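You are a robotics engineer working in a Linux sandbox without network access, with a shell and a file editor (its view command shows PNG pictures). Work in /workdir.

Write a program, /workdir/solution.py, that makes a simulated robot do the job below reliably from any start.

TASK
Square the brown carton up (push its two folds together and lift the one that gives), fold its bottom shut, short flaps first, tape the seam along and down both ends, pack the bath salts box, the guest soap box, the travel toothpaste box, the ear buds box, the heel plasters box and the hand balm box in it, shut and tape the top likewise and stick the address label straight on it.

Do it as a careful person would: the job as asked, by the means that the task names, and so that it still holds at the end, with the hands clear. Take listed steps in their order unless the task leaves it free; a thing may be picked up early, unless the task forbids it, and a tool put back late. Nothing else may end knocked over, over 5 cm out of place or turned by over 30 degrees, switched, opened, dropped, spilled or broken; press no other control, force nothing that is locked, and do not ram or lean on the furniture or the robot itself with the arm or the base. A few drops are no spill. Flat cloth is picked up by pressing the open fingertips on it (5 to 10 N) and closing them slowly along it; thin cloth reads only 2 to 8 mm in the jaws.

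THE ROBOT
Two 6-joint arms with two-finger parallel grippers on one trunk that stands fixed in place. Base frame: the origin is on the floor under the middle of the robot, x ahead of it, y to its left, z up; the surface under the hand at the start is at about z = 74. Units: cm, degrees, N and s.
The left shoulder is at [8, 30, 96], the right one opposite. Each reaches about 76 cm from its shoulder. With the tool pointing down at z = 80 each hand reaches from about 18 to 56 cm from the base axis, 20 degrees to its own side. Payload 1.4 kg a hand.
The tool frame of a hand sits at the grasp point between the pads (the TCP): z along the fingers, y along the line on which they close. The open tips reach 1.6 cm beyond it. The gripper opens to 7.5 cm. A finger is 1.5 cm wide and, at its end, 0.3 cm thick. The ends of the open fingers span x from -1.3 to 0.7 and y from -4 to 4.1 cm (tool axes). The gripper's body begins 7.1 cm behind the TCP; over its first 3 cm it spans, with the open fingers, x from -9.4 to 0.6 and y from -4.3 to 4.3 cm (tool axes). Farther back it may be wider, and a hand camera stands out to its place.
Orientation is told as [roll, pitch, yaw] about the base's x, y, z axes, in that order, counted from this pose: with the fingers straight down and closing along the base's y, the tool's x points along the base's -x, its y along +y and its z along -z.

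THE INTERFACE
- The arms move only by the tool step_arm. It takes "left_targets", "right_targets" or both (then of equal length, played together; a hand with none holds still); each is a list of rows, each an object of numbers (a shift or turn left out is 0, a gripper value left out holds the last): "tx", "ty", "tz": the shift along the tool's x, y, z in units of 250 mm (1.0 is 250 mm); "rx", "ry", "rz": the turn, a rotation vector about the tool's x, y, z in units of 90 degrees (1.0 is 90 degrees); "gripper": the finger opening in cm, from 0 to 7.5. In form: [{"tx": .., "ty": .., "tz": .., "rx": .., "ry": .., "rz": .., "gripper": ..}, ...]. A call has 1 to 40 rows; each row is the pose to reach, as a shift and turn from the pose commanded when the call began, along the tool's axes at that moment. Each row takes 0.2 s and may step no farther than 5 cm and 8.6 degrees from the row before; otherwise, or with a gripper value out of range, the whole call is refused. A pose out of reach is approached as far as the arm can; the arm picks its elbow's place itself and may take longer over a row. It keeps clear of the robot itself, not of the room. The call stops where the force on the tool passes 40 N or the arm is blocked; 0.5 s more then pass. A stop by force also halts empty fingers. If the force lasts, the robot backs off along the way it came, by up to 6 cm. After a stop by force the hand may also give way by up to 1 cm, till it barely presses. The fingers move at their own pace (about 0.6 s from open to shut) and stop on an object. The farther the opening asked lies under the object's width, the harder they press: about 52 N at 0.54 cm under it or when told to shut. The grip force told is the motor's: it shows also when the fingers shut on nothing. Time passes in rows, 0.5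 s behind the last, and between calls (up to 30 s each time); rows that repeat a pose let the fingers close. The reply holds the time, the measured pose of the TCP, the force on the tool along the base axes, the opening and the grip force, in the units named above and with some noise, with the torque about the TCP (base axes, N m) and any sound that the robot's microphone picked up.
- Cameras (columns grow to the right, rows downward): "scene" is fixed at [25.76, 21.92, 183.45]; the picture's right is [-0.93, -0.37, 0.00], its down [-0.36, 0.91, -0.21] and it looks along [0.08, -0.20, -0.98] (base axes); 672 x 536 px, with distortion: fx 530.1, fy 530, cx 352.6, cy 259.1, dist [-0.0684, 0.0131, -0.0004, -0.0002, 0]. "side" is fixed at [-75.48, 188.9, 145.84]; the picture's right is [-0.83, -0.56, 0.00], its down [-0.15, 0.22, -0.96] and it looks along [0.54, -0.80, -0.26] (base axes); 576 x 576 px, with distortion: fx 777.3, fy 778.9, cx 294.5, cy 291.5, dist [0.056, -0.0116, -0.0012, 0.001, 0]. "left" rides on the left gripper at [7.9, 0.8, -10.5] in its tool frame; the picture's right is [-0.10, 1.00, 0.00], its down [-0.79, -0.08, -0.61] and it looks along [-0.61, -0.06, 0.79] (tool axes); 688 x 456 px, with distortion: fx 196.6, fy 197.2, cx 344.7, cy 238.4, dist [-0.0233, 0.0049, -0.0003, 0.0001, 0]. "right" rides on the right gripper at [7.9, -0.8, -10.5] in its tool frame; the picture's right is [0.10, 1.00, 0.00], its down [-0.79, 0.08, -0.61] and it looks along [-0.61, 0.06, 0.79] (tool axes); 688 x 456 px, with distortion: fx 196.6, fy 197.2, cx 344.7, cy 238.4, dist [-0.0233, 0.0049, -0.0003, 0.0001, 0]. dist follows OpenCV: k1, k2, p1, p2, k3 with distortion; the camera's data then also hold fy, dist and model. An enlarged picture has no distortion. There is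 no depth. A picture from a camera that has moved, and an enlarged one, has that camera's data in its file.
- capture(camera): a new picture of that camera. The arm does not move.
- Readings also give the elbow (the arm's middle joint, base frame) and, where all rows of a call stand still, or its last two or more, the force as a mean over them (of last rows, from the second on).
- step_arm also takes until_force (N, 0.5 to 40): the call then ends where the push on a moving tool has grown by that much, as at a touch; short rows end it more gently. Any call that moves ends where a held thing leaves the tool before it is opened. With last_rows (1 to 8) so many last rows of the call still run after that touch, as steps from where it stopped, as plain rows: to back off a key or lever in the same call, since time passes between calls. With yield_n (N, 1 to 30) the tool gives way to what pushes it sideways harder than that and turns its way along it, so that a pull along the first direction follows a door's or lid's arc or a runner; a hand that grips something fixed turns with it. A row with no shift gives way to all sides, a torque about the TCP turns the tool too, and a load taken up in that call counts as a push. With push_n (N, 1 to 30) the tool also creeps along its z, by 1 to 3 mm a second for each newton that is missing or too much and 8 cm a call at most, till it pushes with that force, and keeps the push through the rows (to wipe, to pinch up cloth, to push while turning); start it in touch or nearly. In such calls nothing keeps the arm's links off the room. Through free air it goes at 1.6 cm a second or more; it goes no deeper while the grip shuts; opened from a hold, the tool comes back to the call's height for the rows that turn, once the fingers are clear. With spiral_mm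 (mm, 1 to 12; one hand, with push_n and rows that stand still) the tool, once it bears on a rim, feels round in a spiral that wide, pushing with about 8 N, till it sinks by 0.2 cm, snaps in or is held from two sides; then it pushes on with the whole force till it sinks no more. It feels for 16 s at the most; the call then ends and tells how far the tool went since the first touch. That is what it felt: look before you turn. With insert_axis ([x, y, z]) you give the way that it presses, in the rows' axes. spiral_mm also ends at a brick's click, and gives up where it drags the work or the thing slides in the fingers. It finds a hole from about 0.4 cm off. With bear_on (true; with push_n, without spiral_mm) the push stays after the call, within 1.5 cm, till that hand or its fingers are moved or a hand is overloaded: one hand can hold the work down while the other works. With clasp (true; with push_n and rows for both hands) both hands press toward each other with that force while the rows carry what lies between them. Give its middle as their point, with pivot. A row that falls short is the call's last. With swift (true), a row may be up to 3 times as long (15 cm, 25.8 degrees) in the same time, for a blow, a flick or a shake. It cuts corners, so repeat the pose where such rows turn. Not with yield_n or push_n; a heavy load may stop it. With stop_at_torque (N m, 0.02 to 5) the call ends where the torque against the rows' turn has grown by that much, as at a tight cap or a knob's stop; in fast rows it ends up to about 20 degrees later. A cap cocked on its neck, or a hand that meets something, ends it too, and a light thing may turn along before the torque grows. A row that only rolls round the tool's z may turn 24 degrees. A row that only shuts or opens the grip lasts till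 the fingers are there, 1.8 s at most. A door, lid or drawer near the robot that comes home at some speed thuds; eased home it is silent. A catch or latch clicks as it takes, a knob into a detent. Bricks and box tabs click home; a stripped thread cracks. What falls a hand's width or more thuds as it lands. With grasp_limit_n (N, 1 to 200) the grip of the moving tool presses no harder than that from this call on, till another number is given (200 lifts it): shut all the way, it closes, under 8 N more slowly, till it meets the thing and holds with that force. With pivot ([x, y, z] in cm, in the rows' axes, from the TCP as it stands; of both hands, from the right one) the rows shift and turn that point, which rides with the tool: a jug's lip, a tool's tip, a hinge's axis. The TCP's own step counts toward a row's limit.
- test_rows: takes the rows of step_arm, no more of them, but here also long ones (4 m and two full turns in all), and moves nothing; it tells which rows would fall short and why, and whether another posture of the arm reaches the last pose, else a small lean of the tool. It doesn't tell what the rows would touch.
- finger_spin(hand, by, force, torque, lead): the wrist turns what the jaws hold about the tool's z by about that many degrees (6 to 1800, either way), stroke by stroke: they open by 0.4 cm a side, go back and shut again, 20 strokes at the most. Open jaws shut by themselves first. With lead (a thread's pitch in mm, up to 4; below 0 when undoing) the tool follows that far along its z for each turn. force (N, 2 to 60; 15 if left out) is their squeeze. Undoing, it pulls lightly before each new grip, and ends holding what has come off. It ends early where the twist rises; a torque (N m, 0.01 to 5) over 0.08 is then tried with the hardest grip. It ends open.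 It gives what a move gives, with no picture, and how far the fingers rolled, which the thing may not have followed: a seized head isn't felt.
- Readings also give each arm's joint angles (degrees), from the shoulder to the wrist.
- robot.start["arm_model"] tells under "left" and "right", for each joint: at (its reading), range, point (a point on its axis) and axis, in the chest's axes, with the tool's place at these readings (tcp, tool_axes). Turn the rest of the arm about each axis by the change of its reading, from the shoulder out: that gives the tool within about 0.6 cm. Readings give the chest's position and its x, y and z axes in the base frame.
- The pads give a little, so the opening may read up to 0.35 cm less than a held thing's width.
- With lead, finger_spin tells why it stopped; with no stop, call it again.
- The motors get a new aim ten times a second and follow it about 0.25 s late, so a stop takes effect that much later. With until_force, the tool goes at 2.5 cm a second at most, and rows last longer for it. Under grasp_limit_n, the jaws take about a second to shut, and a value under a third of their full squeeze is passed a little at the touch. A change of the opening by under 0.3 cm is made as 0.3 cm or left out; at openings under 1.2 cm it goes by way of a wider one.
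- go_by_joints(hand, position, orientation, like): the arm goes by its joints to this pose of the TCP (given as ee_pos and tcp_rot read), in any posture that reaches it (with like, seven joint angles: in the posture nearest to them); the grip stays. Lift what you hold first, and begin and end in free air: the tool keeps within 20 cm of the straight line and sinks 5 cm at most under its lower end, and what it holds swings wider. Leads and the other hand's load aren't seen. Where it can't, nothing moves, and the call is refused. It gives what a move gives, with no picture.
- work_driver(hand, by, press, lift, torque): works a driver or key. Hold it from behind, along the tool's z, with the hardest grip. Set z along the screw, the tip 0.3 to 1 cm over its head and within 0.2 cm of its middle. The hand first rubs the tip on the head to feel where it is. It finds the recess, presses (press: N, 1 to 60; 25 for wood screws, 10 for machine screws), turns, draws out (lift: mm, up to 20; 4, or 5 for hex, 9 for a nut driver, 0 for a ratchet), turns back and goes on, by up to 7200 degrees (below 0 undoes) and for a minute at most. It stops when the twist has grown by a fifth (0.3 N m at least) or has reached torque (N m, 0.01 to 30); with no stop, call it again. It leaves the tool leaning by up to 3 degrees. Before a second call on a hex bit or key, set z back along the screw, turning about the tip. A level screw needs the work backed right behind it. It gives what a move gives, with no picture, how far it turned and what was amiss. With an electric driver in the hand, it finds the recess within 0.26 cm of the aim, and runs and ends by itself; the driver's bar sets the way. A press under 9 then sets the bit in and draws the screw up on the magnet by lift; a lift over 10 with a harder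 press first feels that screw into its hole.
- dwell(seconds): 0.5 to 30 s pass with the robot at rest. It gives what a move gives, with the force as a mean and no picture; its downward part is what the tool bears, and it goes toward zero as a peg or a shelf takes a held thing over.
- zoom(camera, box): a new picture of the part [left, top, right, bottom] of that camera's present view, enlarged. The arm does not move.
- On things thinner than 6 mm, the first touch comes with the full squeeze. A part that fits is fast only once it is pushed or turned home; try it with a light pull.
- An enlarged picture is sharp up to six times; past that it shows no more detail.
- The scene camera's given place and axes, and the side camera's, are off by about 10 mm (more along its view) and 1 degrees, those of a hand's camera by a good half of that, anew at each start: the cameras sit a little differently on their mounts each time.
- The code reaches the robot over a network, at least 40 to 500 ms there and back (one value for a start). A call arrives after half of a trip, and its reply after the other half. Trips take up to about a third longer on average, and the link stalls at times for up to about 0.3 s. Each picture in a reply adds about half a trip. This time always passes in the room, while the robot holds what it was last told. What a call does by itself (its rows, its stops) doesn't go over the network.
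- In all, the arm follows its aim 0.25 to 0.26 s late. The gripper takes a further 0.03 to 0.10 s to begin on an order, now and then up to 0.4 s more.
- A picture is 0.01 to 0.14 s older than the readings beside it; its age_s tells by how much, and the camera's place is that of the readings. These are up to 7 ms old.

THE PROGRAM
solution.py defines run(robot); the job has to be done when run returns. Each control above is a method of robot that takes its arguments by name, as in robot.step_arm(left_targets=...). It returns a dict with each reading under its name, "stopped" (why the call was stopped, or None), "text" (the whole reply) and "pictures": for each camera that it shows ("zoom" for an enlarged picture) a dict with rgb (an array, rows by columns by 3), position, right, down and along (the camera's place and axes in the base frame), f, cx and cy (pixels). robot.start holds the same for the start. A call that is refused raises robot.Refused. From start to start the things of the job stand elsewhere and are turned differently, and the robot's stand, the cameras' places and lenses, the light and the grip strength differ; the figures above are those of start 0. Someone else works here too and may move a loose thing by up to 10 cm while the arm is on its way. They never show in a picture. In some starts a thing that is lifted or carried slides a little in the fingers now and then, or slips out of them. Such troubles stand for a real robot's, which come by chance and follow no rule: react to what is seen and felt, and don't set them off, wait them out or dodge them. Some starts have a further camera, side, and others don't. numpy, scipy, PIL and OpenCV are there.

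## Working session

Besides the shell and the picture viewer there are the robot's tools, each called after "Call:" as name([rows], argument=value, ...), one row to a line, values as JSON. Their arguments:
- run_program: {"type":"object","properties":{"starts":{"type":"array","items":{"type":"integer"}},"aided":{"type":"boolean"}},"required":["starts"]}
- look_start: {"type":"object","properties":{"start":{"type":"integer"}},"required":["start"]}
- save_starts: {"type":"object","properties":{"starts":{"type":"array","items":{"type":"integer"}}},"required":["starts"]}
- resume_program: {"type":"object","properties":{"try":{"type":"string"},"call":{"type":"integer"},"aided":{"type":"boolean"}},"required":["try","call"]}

Start 0 reads:
clock: 0.0
left_ee_pos: [36.02, 30.41, 95.46]
left_tcp_rot: [0.1, 0.0, -0.7]
left_ft_force: [0.1, -0.4, 0.4]
left_ft_torque: [0.02, 0.03, 0.02]
left_finger_gap: 7.5
left_grip_force: 0.0
left_joint angles: [-0.5, 15.9, 0.0, 92.1, 72.0, 90.1, -1.2]
left_elbow: [15.3, 30.11, 121.4]
right_ee_pos: [27.1, -2.38, 95.6]
right_tcp_rot: [0.5, 0.1, 0.3]
right_ft_force: [0.8, -0.5, -0.8]
right_ft_torque: [0.02, 0.02, 0.03]
right_finger_gap: 7.5
right_grip_force: 0.1
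right_joint angles: [47.1, 22.9, 0.0, 82.5, 74.3, 89.6, 46.9]
right_elbow: [14.31, -20.99, 120.3]
chest position: [-0.0, -0.02, 96.0]
chest axes: [[1.0, 0.0, 0.0], [0.0, 1.0, 0.0], [0.0, 0.0, 1.0]]
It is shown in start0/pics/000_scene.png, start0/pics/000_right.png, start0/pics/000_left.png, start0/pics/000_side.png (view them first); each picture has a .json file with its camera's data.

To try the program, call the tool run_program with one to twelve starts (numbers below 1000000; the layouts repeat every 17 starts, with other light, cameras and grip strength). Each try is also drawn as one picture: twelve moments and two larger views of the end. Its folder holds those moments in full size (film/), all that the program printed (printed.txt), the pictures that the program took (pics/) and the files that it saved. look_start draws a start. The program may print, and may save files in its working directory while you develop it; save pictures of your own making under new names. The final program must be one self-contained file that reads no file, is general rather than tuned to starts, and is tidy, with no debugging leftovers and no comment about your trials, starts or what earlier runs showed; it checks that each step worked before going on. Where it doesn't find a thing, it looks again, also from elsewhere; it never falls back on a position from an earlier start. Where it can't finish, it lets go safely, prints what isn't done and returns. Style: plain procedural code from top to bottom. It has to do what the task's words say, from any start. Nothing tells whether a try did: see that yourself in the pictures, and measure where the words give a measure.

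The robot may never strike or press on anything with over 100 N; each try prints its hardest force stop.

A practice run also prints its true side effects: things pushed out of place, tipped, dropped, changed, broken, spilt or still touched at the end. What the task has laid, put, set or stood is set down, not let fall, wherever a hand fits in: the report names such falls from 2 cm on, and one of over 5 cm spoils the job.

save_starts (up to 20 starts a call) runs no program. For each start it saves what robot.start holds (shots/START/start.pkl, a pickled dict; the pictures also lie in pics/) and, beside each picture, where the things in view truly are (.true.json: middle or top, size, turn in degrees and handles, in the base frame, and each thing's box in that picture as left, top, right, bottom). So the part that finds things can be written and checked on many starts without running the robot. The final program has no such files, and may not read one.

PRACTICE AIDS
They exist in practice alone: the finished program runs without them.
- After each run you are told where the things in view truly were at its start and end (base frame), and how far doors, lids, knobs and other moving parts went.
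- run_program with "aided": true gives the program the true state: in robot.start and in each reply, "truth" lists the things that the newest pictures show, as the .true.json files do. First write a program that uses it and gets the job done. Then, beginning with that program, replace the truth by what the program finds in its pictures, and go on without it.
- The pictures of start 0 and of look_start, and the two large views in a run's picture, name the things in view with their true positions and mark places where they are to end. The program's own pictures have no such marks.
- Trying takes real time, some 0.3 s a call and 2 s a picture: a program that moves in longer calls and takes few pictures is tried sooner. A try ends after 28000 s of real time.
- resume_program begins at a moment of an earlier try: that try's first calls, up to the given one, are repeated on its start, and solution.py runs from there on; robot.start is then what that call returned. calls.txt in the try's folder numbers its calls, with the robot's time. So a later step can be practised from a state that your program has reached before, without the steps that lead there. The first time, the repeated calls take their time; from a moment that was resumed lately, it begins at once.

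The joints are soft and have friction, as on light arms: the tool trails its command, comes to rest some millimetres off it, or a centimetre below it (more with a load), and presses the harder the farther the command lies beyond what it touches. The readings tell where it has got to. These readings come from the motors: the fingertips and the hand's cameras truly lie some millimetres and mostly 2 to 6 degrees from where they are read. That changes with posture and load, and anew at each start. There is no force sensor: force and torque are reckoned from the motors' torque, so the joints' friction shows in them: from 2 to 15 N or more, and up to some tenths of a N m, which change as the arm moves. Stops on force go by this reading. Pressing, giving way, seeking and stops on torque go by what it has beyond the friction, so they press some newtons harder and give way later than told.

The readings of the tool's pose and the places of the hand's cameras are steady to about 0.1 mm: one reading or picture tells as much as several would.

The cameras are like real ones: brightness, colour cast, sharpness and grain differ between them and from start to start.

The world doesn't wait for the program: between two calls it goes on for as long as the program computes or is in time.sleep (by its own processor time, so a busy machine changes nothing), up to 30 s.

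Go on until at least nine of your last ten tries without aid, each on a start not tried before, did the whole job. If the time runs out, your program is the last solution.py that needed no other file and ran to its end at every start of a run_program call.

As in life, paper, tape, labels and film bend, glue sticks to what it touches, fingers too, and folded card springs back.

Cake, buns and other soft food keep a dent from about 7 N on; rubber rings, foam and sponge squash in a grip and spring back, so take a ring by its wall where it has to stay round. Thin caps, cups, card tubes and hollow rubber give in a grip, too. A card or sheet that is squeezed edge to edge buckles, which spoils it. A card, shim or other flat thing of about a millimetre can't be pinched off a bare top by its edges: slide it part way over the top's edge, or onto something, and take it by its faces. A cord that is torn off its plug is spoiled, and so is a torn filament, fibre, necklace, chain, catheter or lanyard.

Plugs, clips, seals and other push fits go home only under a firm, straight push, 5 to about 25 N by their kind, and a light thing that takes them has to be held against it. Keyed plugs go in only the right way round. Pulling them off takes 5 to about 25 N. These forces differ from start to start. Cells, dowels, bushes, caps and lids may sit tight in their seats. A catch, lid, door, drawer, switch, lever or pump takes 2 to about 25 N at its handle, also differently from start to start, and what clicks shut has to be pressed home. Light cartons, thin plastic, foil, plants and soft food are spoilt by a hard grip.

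```bash
cd /workdir; ls -laR . | head -50; cat start0/pics/*.json; nproc; free -g; python3 -V
```

```text
.:
total 16
drwxr-xr-x  4 agent agent 4096 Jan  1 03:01 .
drwxr-xr-x 22 root  root  4096 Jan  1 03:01 ..
drwxr-xr-x  2 agent agent 4096 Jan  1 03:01 pics
drwxr-xr-x  3 agent agent 4096 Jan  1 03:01 start0

./pics:
total 8
drwxr-xr-x 2 agent agent 4096 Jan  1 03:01 .
drwxr-xr-x 4 agent agent 4096 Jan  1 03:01 ..

./start0:
total 12
drwxr-xr-x 3 agent agent 4096 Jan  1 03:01 .
drwxr-xr-x 4 agent agent 4096 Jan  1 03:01 ..
drwxr-xr-x 2 agent agent 4096 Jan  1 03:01 pics

./start0/pics:
total 1892
drwxr-xr-x 2 agent agent   4096 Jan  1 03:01 .
drwxr-xr-x 3 agent agent   4096 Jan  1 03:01 ..
-rw-r--r-- 1 agent agent    271 Jan  1  1970 000_left.json
-rw-r--r-- 1 agent agent 499438 Jan  1  1970 000_left.png
-rw-r--r-- 1 agent agent    274 Jan  1  1970 000_right.json
-rw-r--r-- 1 agent agent 352562 Jan  1  1970 000_right.png
-rw-r--r-- 1 agent agent    274 Jan  1  1970 000_scene.json
-rw-r--r-- 1 agent agent 530845 Jan  1  1970 000_scene.png
-rw-r--r-- 1 agent agent    273 Jan  1  1970 000_side.json
-rw-r--r-- 1 agent agent 521531 Jan  1  1970 000_side.png
{"position": [28.1, 31.3, 106.05], "right": [0.1098, 0.994, 0.003], "down": [0.7858, -0.0887, 0.612], "along": [0.6086, -0.0649, -0.7907], "f": 196.6, "cx": 344.7, "cy": 238.4, "fy": 197.2, "dist": [-0.0233, 0.0049, -0.0003, 0.0001, 0], "model": "radial", "age_s": 0.029}{"position": [19.21, -3.22, 106.05], "right": [-0.102, 0.9947, 0.0103], "down": [0.7874, 0.0744, 0.6119], "along": [0.6079, 0.0706, -0.7909], "f": 196.6, "cx": 344.7, "cy": 238.4, "fy": 197.2, "dist": [-0.0233, 0.0049, -0.0003, 0.0001, 0], "model": "radial", "age_s": 0.039}{"position": [25.76, 21.92, 183.45], "right": [-0.9298, -0.368, 0.0], "down": [-0.3594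, 0.9083, -0.214], "along": [0.0787, -0.199, -0.9768], "f": 530.1, "cx": 352.6, "cy": 259.1, "fy": 530.0, "dist": [-0.0684, 0.0131, -0.0004, -0.0002, 0], "model": "radial", "age_s": 0.022}{"position": [-75.48, 188.9, 145.84], "right": [-0.8282, -0.5605, 0.0], "down": [-0.1475, 0.218, -0.9647], "along": [0.5407, -0.799, -0.2632], "f": 777.3, "cx": 294.5, "cy": 291.5, "fy": 778.9, "dist": [0.056, -0.0116, -0.0012, 0.001, 0], "model": "radial", "age_s": 0.041}2
               total        used        free      shared  buff/cache   available
Mem:               3           0           3           0           0           3
Swap:              0           0           0
Python 3.13.15
```

View /workdir/start0/pics/000_scene.png

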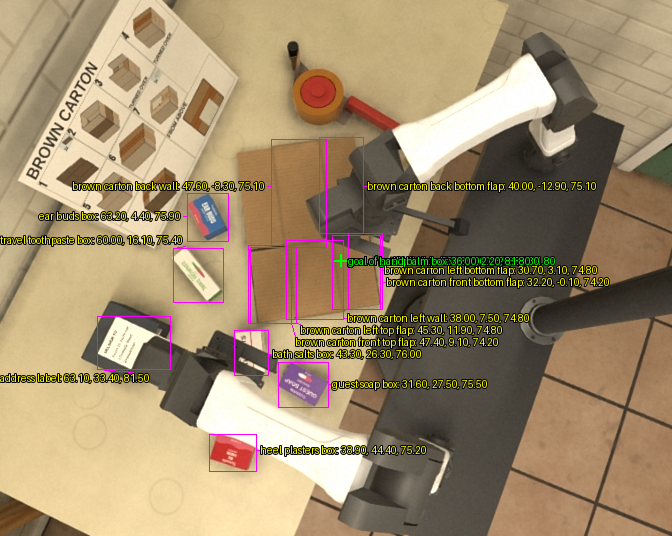

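View /workdir/start0/pics/000_right.png

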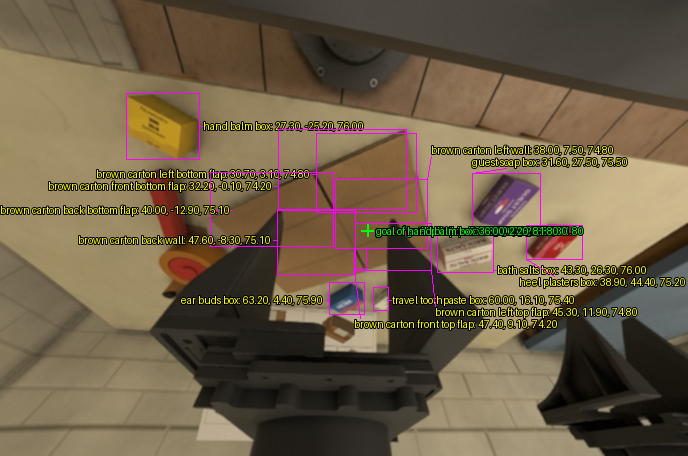

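View /workdir/start0/pics/000_left.png

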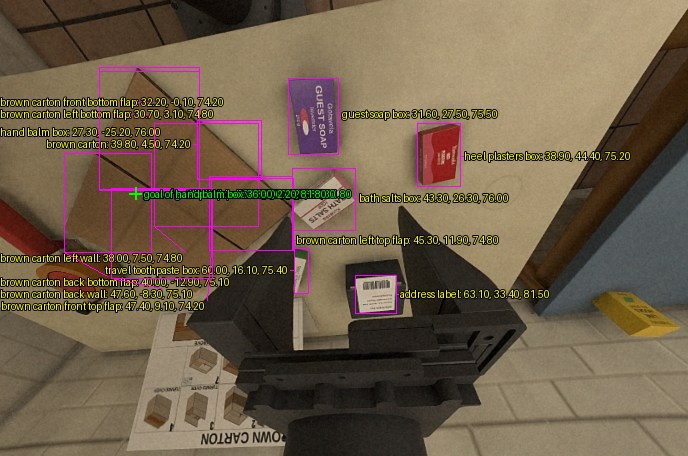

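View /workdir/start0/pics/000_side.png

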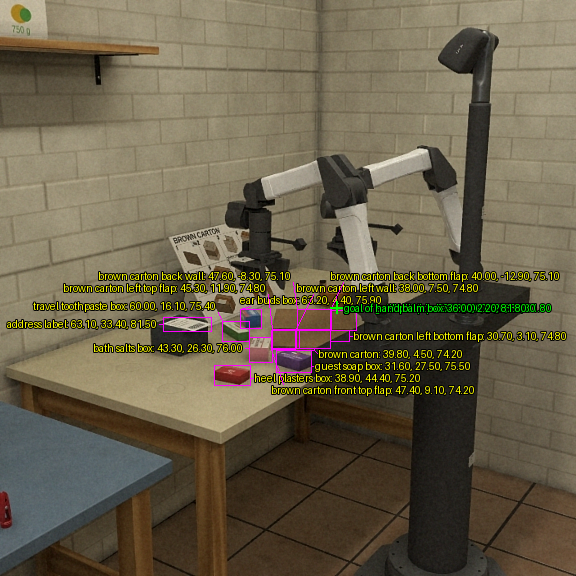

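Call:
save_starts(starts=[0,1,2,3,4,5,6,7,8,9,10,11,12,13,14,15,16])

```text
shots/0: start.pkl, pics/000_scene.true.json, pics/000_right.true.json, pics/000_left.true.json, pics/000_side.true.json
shots/1: start.pkl, pics/000_scene.true.json, pics/000_right.true.json, pics/000_left.true.json, pics/000_side.true.json
shots/2: start.pkl, pics/000_scene.true.json, pics/000_right.true.json, pics/000_left.true.json, pics/000_side.true.json
shots/3: start.pkl, pics/000_scene.true.json, pics/000_right.true.json, pics/000_left.true.json, pics/000_side.true.json
shots/4: start.pkl, pics/000_scene.true.json, pics/000_right.true.json, pics/000_left.true.json, pics/000_side.true.json
shots/5: start.pkl, pics/000_scene.true.json, pics/000_right.true.json, pics/000_left.true.json, pics/000_side.true.json
shots/6: start.pkl, pics/000_scene.true.json, pics/000_right.true.json, pics/000_left.true.json, pics/000_side.true.json
shots/7: start.pkl, pics/000_scene.true.json, pics/000_right.true.json, pics/000_left.true.json, pics/000_side.true.json
shots/8: start.pkl, pics/000_scene.true.json, pics/000_right.true.json, pics/000_left.true.json, pics/000_side.true.json
shots/9: start.pkl, pics/000_scene.true.json, pics/000_right.true.json, pics/000_left.true.json, pics/000_side.true.json
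shots/10: start.pkl, pics/000_scene.true.json, pics/000_right.true.json, pics/000_left.true.json, pics/000_side.true.json
shots/11: start.pkl, pics/000_scene.true.json, pics/000_right.true.json, pics/000_left.true.json, pics/000_side.true.json
shots/12: start.pkl, pics/000_scene.true.json, pics/000_right.true.json, pics/000_left.true.json, pics/000_side.true.json
shots/13: start.pkl, pics/000_scene.true.json, pics/000_right.true.json, pics/000_left.true.json, pics/000_side.true.json
shots/14: start.pkl, pics/000_scene.true.json, pics/000_right.true.json, pics/000_left.true.json, pics/000_side.true.json
shots/15: start.pkl, pics/000_scene.true.json, pics/000_right.true.json, pics/000_left.true.json, pics/000_side.true.json
shots/16: start.pkl, pics/000_scene.true.json, pics/000_right.true.json, pics/000_left.true.json, pics/000_side.true.json
```

```bash
cd /workdir; ls -R shots/0; cat shots/0/pics/000_scene.true.json; echo; python3 -c "
import pickle
s=pickle.load(open('shots/0/start.pkl','rb'))
for k,v in s.items():
    if k=='pictures':
        for c,p in v.items(): print(c,{a:(b if a!='rgb' else b.shape) for a,b in p.items()})
    else: print(k,repr(v))
"; pip list 2>/dev/null
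```

```text
shots/0:
pics
start.pkl

shots/0/pics:
000_left.json
000_left.png
000_left.true.json
000_right.json
000_right.png
000_right.true.json
000_scene.json
000_scene.png
000_scene.true.json
000_side.json
000_side.png
000_side.true.json
{"time_s": 0.0, "things": [{"name": "brown carton", "centre": [39.8, 4.5, 74.2], "size": [22.0, 10.1, 0.4], "yaw": -59.0, "tilt": 0, "foot_top_z": [74.0, 74.3]}, {"name": "bath salts box", "centre": [43.3, 26.3, 76.0], "size": [8.8, 5.2, 4.0], "yaw": -60.0, "tilt": 0, "foot_top_z": [74.0, 78.0], "box": [234, 330, 268, 375]}, {"name": "brown carton inside", "top": [36.0, 2.2, 81.8], "size": [20.8, 13.8], "yaw": -59.0}, {"name": "guest soap box", "centre": [31.6, 27.5, 75.5], "size": [8.2, 5.2, 3.0], "yaw": -6.0, "tilt": 0, "foot_top_z": [74.0, 77.0], "box": [278, 362, 328, 407]}, {"name": "travel toothpaste box", "centre": [60.0, 16.1, 75.4], "size": [11.5, 3.4, 2.8], "yaw": -26.0, "tilt": 0, "foot_top_z": [74.0, 76.8], "box": [173, 248, 223, 302]}, {"name": "ear buds box", "centre": [63.2, 4.4, 75.9], "size": [7.8, 4.8, 3.8], "yaw": 141.0, "tilt": 0, "foot_top_z": [74.0, 77.8], "box": [187, 193, 228, 241]}, {"name": "heel plasters box", "centre": [38.9, 44.4, 75.2], "size": [7.5, 5.0, 2.4], "yaw": 6.0, "tilt": 0, "foot_top_z": [74.0, 76.4], "box": [209, 434, 256, 471]}, {"name": "hand balm box", "centre": [27.3, -25.2, 76.0], "size": [5.6, 4.8, 4.0], "yaw": 65.0, "tilt": 0, "foot_top_z": [74.0, 78.0]}, {"name": "address label", "centre": [63.1, 33.4, 81.5], "size": [7.6, 11.4, 0.0], "yaw": -91.0, "tilt": 0, "foot_top_z": [81.4, 81.6], "box": [97, 316, 170, 369]}, {"name": "brown carton left bottom flap", "centre": [30.7, 3.1, 74.8], "handles": [[29.5, -0.5, 74.9]], "moves": "turns", "axis": [0.52, -0.85, 0.03], "pivot": [34.0, 5.0, 74.8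], "now": 0.0, "shut_open": [90.0, 0.0], "box": [332, 235, 380, 309]}, {"name": "brown carton front bottom flap", "centre": [32.2, -0.1, 74.2], "handles": [[27.8, 1.4, 74.2]], "moves": "turns", "axis": [-0.52, 0.85, 0.0], "pivot": [35.5, 1.8, 74.2], "now": 0.0, "shut_open": [90.0, 0.0], "box": [348, 233, 382, 309]}, {"name": "brown carton left wall", "centre": [38.0, 7.5, 74.8], "moves": "turns", "axis": [-0.85, -0.52, 0.0], "pivot": [41.9, 1.1, 74.9], "now": 2.0, "shut_open": [90.0, 0.0], "box": [286, 240, 343, 319]}, {"name": "brown carton back bottom flap", "centre": [40.0, -12.9, 75.1], "handles": [[39.3, -17.5, 75.1]], "moves": "turns", "axis": [0.52, -0.85, 0.0], "pivot": [43.3, -11.0, 75.1], "now": 0.0, "shut_open": [90.0, 0.0], "box": [319, 137, 363, 233]}, {"name": "brown carton left top flap", "centre": [45.3, 11.9, 74.8], "handles": [[47.8, 13.4, 74.8]], "moves": "turns", "axis": [-0.52, 0.85, -0.03], "pivot": [42.0, 9.9, 74.8], "now": 0.0, "shut_open": [90.0, 0.0], "box": [250, 247, 296, 323]}, {"name": "brown carton back wall", "centre": [47.6, -8.3, 75.1], "moves": "turns", "axis": [-0.85, -0.52, 0.0], "pivot": [53.3, -17.7, 74.9], "now": 178.0, "shut_open": [90.0, 0.0], "box": [271, 139, 326, 247]}, {"name": "brown carton front top flap", "centre": [47.4, 9.1, 74.2], "handles": [[50.0, 10.6, 74.2]], "moves": "turns", "axis": [0.52, -0.85, 0.0], "pivot": [44.2, 7.1, 74.2], "now": 0.0, "shut_open": [90.0, 0.0], "box": [248, 245, 291, 323]}]}
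stopped None
text 'clock: 0.0\nleft_ee_pos: [36.02, 30.41, 95.46]\nleft_tcp_rot: [0.1, 0.0, -0.7]\nleft_ft_force: [0.1, -0.4, 0.4]\nleft_ft_torque: [0.02, 0.03, 0.02]\nleft_finger_gap: 7.5\nleft_grip_force: 0.0\nleft_joint angles: [-0.5, 15.9, 0.0, 92.1, 72.0, 90.1, -1.2]\nleft_elbow: [15.3, 30.11, 121.4]\nright_ee_pos: [27.1, -2.38, 95.6]\nright_tcp_rot: [0.5, 0.1, 0.3]\nright_ft_force: [0.8, -0.5, -0.8]\nright_ft_torque: [0.02, 0.02, 0.03]\nright_finger_gap: 7.5\nright_grip_force: 0.1\nright_joint angles: [47.1, 22.9, 0.0, 82.5, 74.3, 89.6, 46.9]\nright_elbow: [14.31, -20.99, 120.3]\nchest position: [-0.0, -0.02, 96.0]\nchest axes: [[1.0, 0.0, 0.0], [0.0, 1.0, 0.0], [0.0, 0.0, 1.0]]'
clock 0.0
left_ee_pos [36.02, 30.41, 95.46]
left_tcp_rot [0.1, 0.0, -0.7]
left_ft_force [0.1, -0.4, 0.4]
left_ft_torque [0.02, 0.03, 0.02]
left_finger_gap 7.5
left_grip_force 0.0
left_joint angles [-0.5, 15.9, 0.0, 92.1, 72.0, 90.1, -1.2]
left_elbow [15.3, 30.11, 121.4]
right_ee_pos [27.1, -2.38, 95.6]
right_tcp_rot [0.5, 0.1, 0.3]
right_ft_force [0.8, -0.5, -0.8]
right_ft_torque [0.02, 0.02, 0.03]
right_finger_gap 7.5
right_grip_force 0.1
right_joint angles [47.1, 22.9, 0.0, 82.5, 74.3, 89.6, 46.9]
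right_elbow [14.31, -20.99, 120.3]
chest position [-0.0, -0.02, 96.0]
chest axes [[1.0, 0.0, 0.0], [0.0, 1.0, 0.0], [0.0, 0.0, 1.0]]
scene {'position': array([ 25.76,  21.92, 183.45]), 'right': array([-0.9298, -0.368 ,  0.    ]), 'down': array([-0.3594,  0.9083, -0.214 ]), 'along': array([ 0.0787, -0.199 , -0.9768]), 'f': 530.1, 'cx': 352.6, 'cy': 259.1, 'fy': 530.0, 'dist': array([-0.0684,  0.0131, -0.0004, -0.0002,  0.    ]), 'model': 'radial', 'age_s': 0.022, 'rgb': (536, 672, 3)}
right {'position': array([ 19.21,  -3.22, 106.05]), 'right': array([-0.102 ,  0.9947,  0.0103]), 'down': array([0.7874, 0.0744, 0.6119]), 'along': array([ 0.6079,  0.0706, -0.7909]), 'f': 196.6, 'cx': 344.7, 'cy': 238.4, 'fy': 197.2, 'dist': array([-0.0233,  0.0049, -0.0003,  0.0001,  0.    ]), 'model': 'radial', 'age_s': 0.039, 'rgb': (456, 688, 3)}
left {'position': array([ 28.1 ,  31.3 , 106.05]), 'right': array([0.1098, 0.994 , 0.003 ]), 'down': array([ 0.7858, -0.0887,  0.612 ]), 'along': array([ 0.6086, -0.0649, -0.7907]), 'f': 196.6, 'cx': 344.7, 'cy': 238.4, 'fy': 197.2, 'dist': array([-0.0233,  0.0049, -0.0003,  0.0001,  0.    ]), 'model': 'radial', 'age_s': 0.029, 'rgb': (456, 688, 3)}
side {'position': array([-75.48, 188.9 , 145.84]), 'right': array([-0.8282, -0.5605,  0.    ]), 'down': array([-0.1475,  0.218 , -0.9647]), 'along': array([ 0.5407, -0.799 , -0.2632]), 'f': 777.3, 'cx': 294.5, 'cy': 291.5, 'fy': 778.9, 'dist': array([ 0.056 , -0.0116, -0.0012,  0.001 ,  0.    ]), 'model': 'radial', 'age_s': 0.041, 'rgb': (576, 576, 3)}
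arm_model {'left': {'at': [-0.52, 15.94, 0.0, 92.07, 71.97, 90.11, -1.23], 'range': [[-148.0, 173.0], [-88.0, 118.0], [0.0, 0.0], [2.0, 175.0], [-88.0, 88.0], [2.0, 178.0], [-118.0, 118.0]], 'point': [[6.0, 30.0, -4.09], [8.0, 30.02, 0.0], [8.0, 30.02, 0.0], [15.25, 30.08, 25.38], [40.4, 30.31, 23.52], [44.36, 30.35, 16.12], [40.41, 30.32, 12.59]], 'axis': [[0.0, 0.0, -1.0], [-0.0091, 1.0, 0.0], [0.0, 0.0, 0.0], [-0.0091, 1.0, 0.0], [-0.0091, 1.0, 0.0], [1.0, 0.0091, 0.0003], [-0.0003, -0.0019, 1.0]], 'slides': [False, False, False, False, False, False, False], 'tcp': [36.01, 30.4, -0.52], 'tool_axes': [[-0.9999, 0.0123, -0.0002], [0.0123, 0.9999, 0.0019], [0.0003, 0.0019, -1.0]]}, 'right': {'at': [47.14, 22.88, 0.0, 82.49, 74.29, 89.58, 46.85], 'range': [[-148.0, 173.0], [-88.0, 118.0], [0.0, 0.0], [2.0, 175.0], [-88.0, 88.0], [2.0, 178.0], [-118.0, 118.0]], 'point': [[6.0, -30.0, -4.09], [7.36, -28.53, 0.0], [7.36, -28.53, 0.0], [14.34, -21.01, 24.32], [31.49, -2.53, 23.62], [34.21, 0.4, 16.24], [31.52, -2.46, 12.69]], 'axis': [[0.0, 0.0, 1.0], [-0.733, 0.6802, 0.0], [0.0, 0.0, 0.0], [-0.733, 0.6802, 0.0], [-0.733, 0.6802, 0.0], [-0.6802, -0.733, -0.006], [-0.0014, 0.0094, -1.0]], 'slides': [False, False, False, False, False, False, False], 'tcp': [27.1, -2.36, -0.41], 'tool_axes': [[-1.0, -0.005, 0.0013], [-0.005, 0.9999, 0.0094], [-0.0014, 0.0094, -1.0]]}}
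```

```bash
cd /workdir; mkdir -p tmp; python3 -c "
import numpy, scipy, cv2, PIL; print(numpy.__version__, scipy.__version__, cv2.__version__, PIL.__version__)
import pickle, numpy as np
from PIL import Image
ims=[]
for s in range(17):
    d=pickle.load(open(f'shots/{s}/start.pkl','rb'))
    print(s,[ (k,d[k]['rgb'].shape, d[k]['position'], round(d[k]['f'])) for k in ('scene','side') if k in d], d['left_ee_pos'], d['right_ee_pos'], d['chest position'])
    ims.append(Image.fromarray(d['scene']['rgb']))
for k in range(0,17,6):
    W=Image.new('RGB',(672*3,536*2))
    for i,im in enumerate(ims[k:k+6]):
        W.paste(im.resize((672,536)),((i%3)*672,(i//3)*536))
    W.save(f'tmp/m{k}.png')
"; python3 -c "import matplotlib; print(matplotlib.__version__)"; python3 -c "import mujoco"; which gcc g++
```

```text
2.3.5 1.16.1 4.12.0 12.3.0
0 [] [36.02, 30.41, 95.46] [27.1, -2.38, 95.6] [-0.0, -0.02, 96.0]Traceback (most recent call last):
  File "<string>", line 9, in <module>
    ims.append(Image.fromarray(d['scene']['rgb']))
                               ~^^^^^^^^^
KeyError: 'scene'
Traceback (most recent call last):
  File "<string>", line 1, in <module>
    import matplotlib; print(matplotlib.__version__)
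    ^^^^^^^^^^^^^^^^^
ModuleNotFoundError: No module named 'matplotlib'
which: no gcc in (/usr/local/sbin:/usr/local/bin:/usr/sbin:/usr/bin:/sbin:/bin)
which: no g++ in (/usr/local/sbin:/usr/local/bin:/usr/sbin:/usr/bin:/sbin:/bin)
```

```bash
cd /workdir; python3 -c "
import pickle, numpy as np
from PIL import Image
ims=[]
for s in range(17):
    d=pickle.load(open(f'shots/{s}/start.pkl','rb'))
    p=d['pictures']
    print(s,[ (k,p[k]['rgb'].shape, p[k]['position'], round(p[k]['f'])) for k in ('scene','left') if k in p], d['left_ee_pos'], d['right_ee_pos'], d['chest position'])
    ims.append(Image.fromarray(p['scene']['rgb']))
for k in range(0,17,6):
    W=Image.new('RGB',(672*3,536*2))
    for i,im in enumerate(ims[k:k+6]):
        W.paste(im.resize((672,536)),((i%3)*672,(i//3)*536))
    W.save(f'tmp/m{k}.png')
"
```

```text
0 [('scene', (536, 672, 3), array([ 25.76,  21.92, 183.45]), 530), ('left', (456, 688, 3), array([ 28.1 ,  31.3 , 106.05]), 197)] [36.02, 30.41, 95.46] [27.1, -2.38, 95.6] [-0.0, -0.02, 96.0]
1 [('scene', (536, 672, 3), array([ 30.48,  33.41, 181.37]), 411), ('left', (456, 688, 3), array([ 20.98,  27.78, 113.44]), 197)] [28.91, 27.03, 102.94] [26.71, -6.06, 100.56] [-0.0, -0.0, 95.99]
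2 [('scene', (536, 672, 3), array([ 21.28,  16.69, 176.45]), 521), ('left', (456, 688, 3), array([ 22.81,  13.46, 106.14]), 197)] [30.78, 12.55, 95.56] [34.96, -18.15, 95.52] [-0.01, 0.01, 96.0]
3 [('scene', (536, 672, 3), array([ 18.82,  14.92, 186.94]), 533), ('left', (456, 688, 3), array([ 21.2 ,  56.83, 106.23]), 197)] [29.07, 56.38, 95.63] [31.31, -11.1, 95.57] [-0.01, 0.0, 96.0]
4 [('scene', (536, 672, 3), array([ 72.88,  12.59, 180.66]), 504), ('left', (456, 688, 3), array([ 22.49,  14.72, 109.14]), 197)] [30.44, 13.86, 98.63] [26.53, -5.95, 95.49] [0.0, 0.01, 95.99]
5 [('scene', (536, 672, 3), array([ 22.98,  -1.4 , 180.59]), 606), ('left', (456, 688, 3), array([ 21.57,  16.72, 112.41]), 197)] [29.28, 15.96, 102.05] [31.02, -12.08, 95.51] [0.01, -0.0, 96.02]
6 [('scene', (536, 672, 3), array([ 31.66,  33.24, 178.47]), 473), ('left', (456, 688, 3), array([ 18.05,  47.7 , 110.18]), 197)] [25.93, 47.08, 99.59] [31.22, -11.38, 95.58] [0.01, -0.0, 96.0]
7 [('scene', (536, 672, 3), array([  2.18,  21.28, 211.01]), 696), ('left', (456, 688, 3), array([ 17.97,  30.42, 111.67]), 197)] [25.78, 29.74, 100.97] [27.19, -0.58, 95.6] [0.02, 0.0, 96.0]
8 [('scene', (536, 672, 3), array([ 28.17,  -5.8 , 182.59]), 485), ('left', (456, 688, 3), array([ 20.14,  44.75, 106.05]), 197)] [27.97, 44.01, 95.44] [34.25, -19.5, 95.59] [0.01, 0.01, 96.0]
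9 [('scene', (536, 672, 3), array([ 10.03,   7.16, 183.58]), 524), ('left', (456, 688, 3), array([ 24.08,  10.64, 106.11]), 197)] [32.03, 9.81, 95.61] [30.19, -14.04, 98.48] [-0.0, -0.0, 96.01]
10 [('scene', (536, 672, 3), array([ -4.66,  27.57, 210.69]), 586), ('left', (456, 688, 3), array([ 20.27,  19.  , 111.23]), 197)] [28.34, 18.05, 100.75] [27.08, -4.57, 95.52] [0.01, -0.0, 95.99]
11 [('scene', (536, 672, 3), array([ 21.25,  22.55, 183.66]), 470), ('left', (456, 688, 3), array([ 25.56,  37.49, 109.35]), 197)] [33.47, 36.78, 98.82] [27.12, 1.7, 95.61] [-0.01, 0.01, 96.01]
12 [('scene', (536, 672, 3), array([ 33.63,  12.85, 180.9 ]), 478), ('left', (456, 688, 3), array([ 21.5 ,  26.98, 106.08]), 197)] [29.48, 26.21, 95.51] [27.25, -2.79, 95.51] [-0.02, 0.0, 96.0]
13 [('scene', (536, 672, 3), array([  0.51,  23.83, 208.96]), 630), ('left', (456, 688, 3), array([ 22.29,  14.9 , 110.11]), 197)] [30.23, 14.01, 99.51] [31.64, -10.46, 97.59] [0.02, -0.01, 95.98]
14 [('scene', (536, 672, 3), array([ 34.18,  26.75, 180.79]), 430), ('left', (456, 688, 3), array([ 23.95,  24.07, 106.09]), 197)] [31.89, 23.42, 95.51] [32.18, -8.31, 95.55] [-0.01, -0.01, 96.02]
15 [('scene', (536, 672, 3), array([ 29.71,  15.19, 181.07]), 573), ('left', (456, 688, 3), array([ 11.23,  52.83, 109.42]), 197)] [19.04, 52.22, 98.83] [27.12, -2.42, 95.6] [-0.01, 0.01, 96.0]
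16 [('scene', (536, 672, 3), array([ 40.21,  14.09, 187.85]), 481), ('left', (456, 688, 3), array([ 26.54,  41.35, 106.1 ]), 197)] [34.35, 40.55, 95.51] [27.28, 0.5, 95.61] [-0.0, -0.0, 96.01]
```

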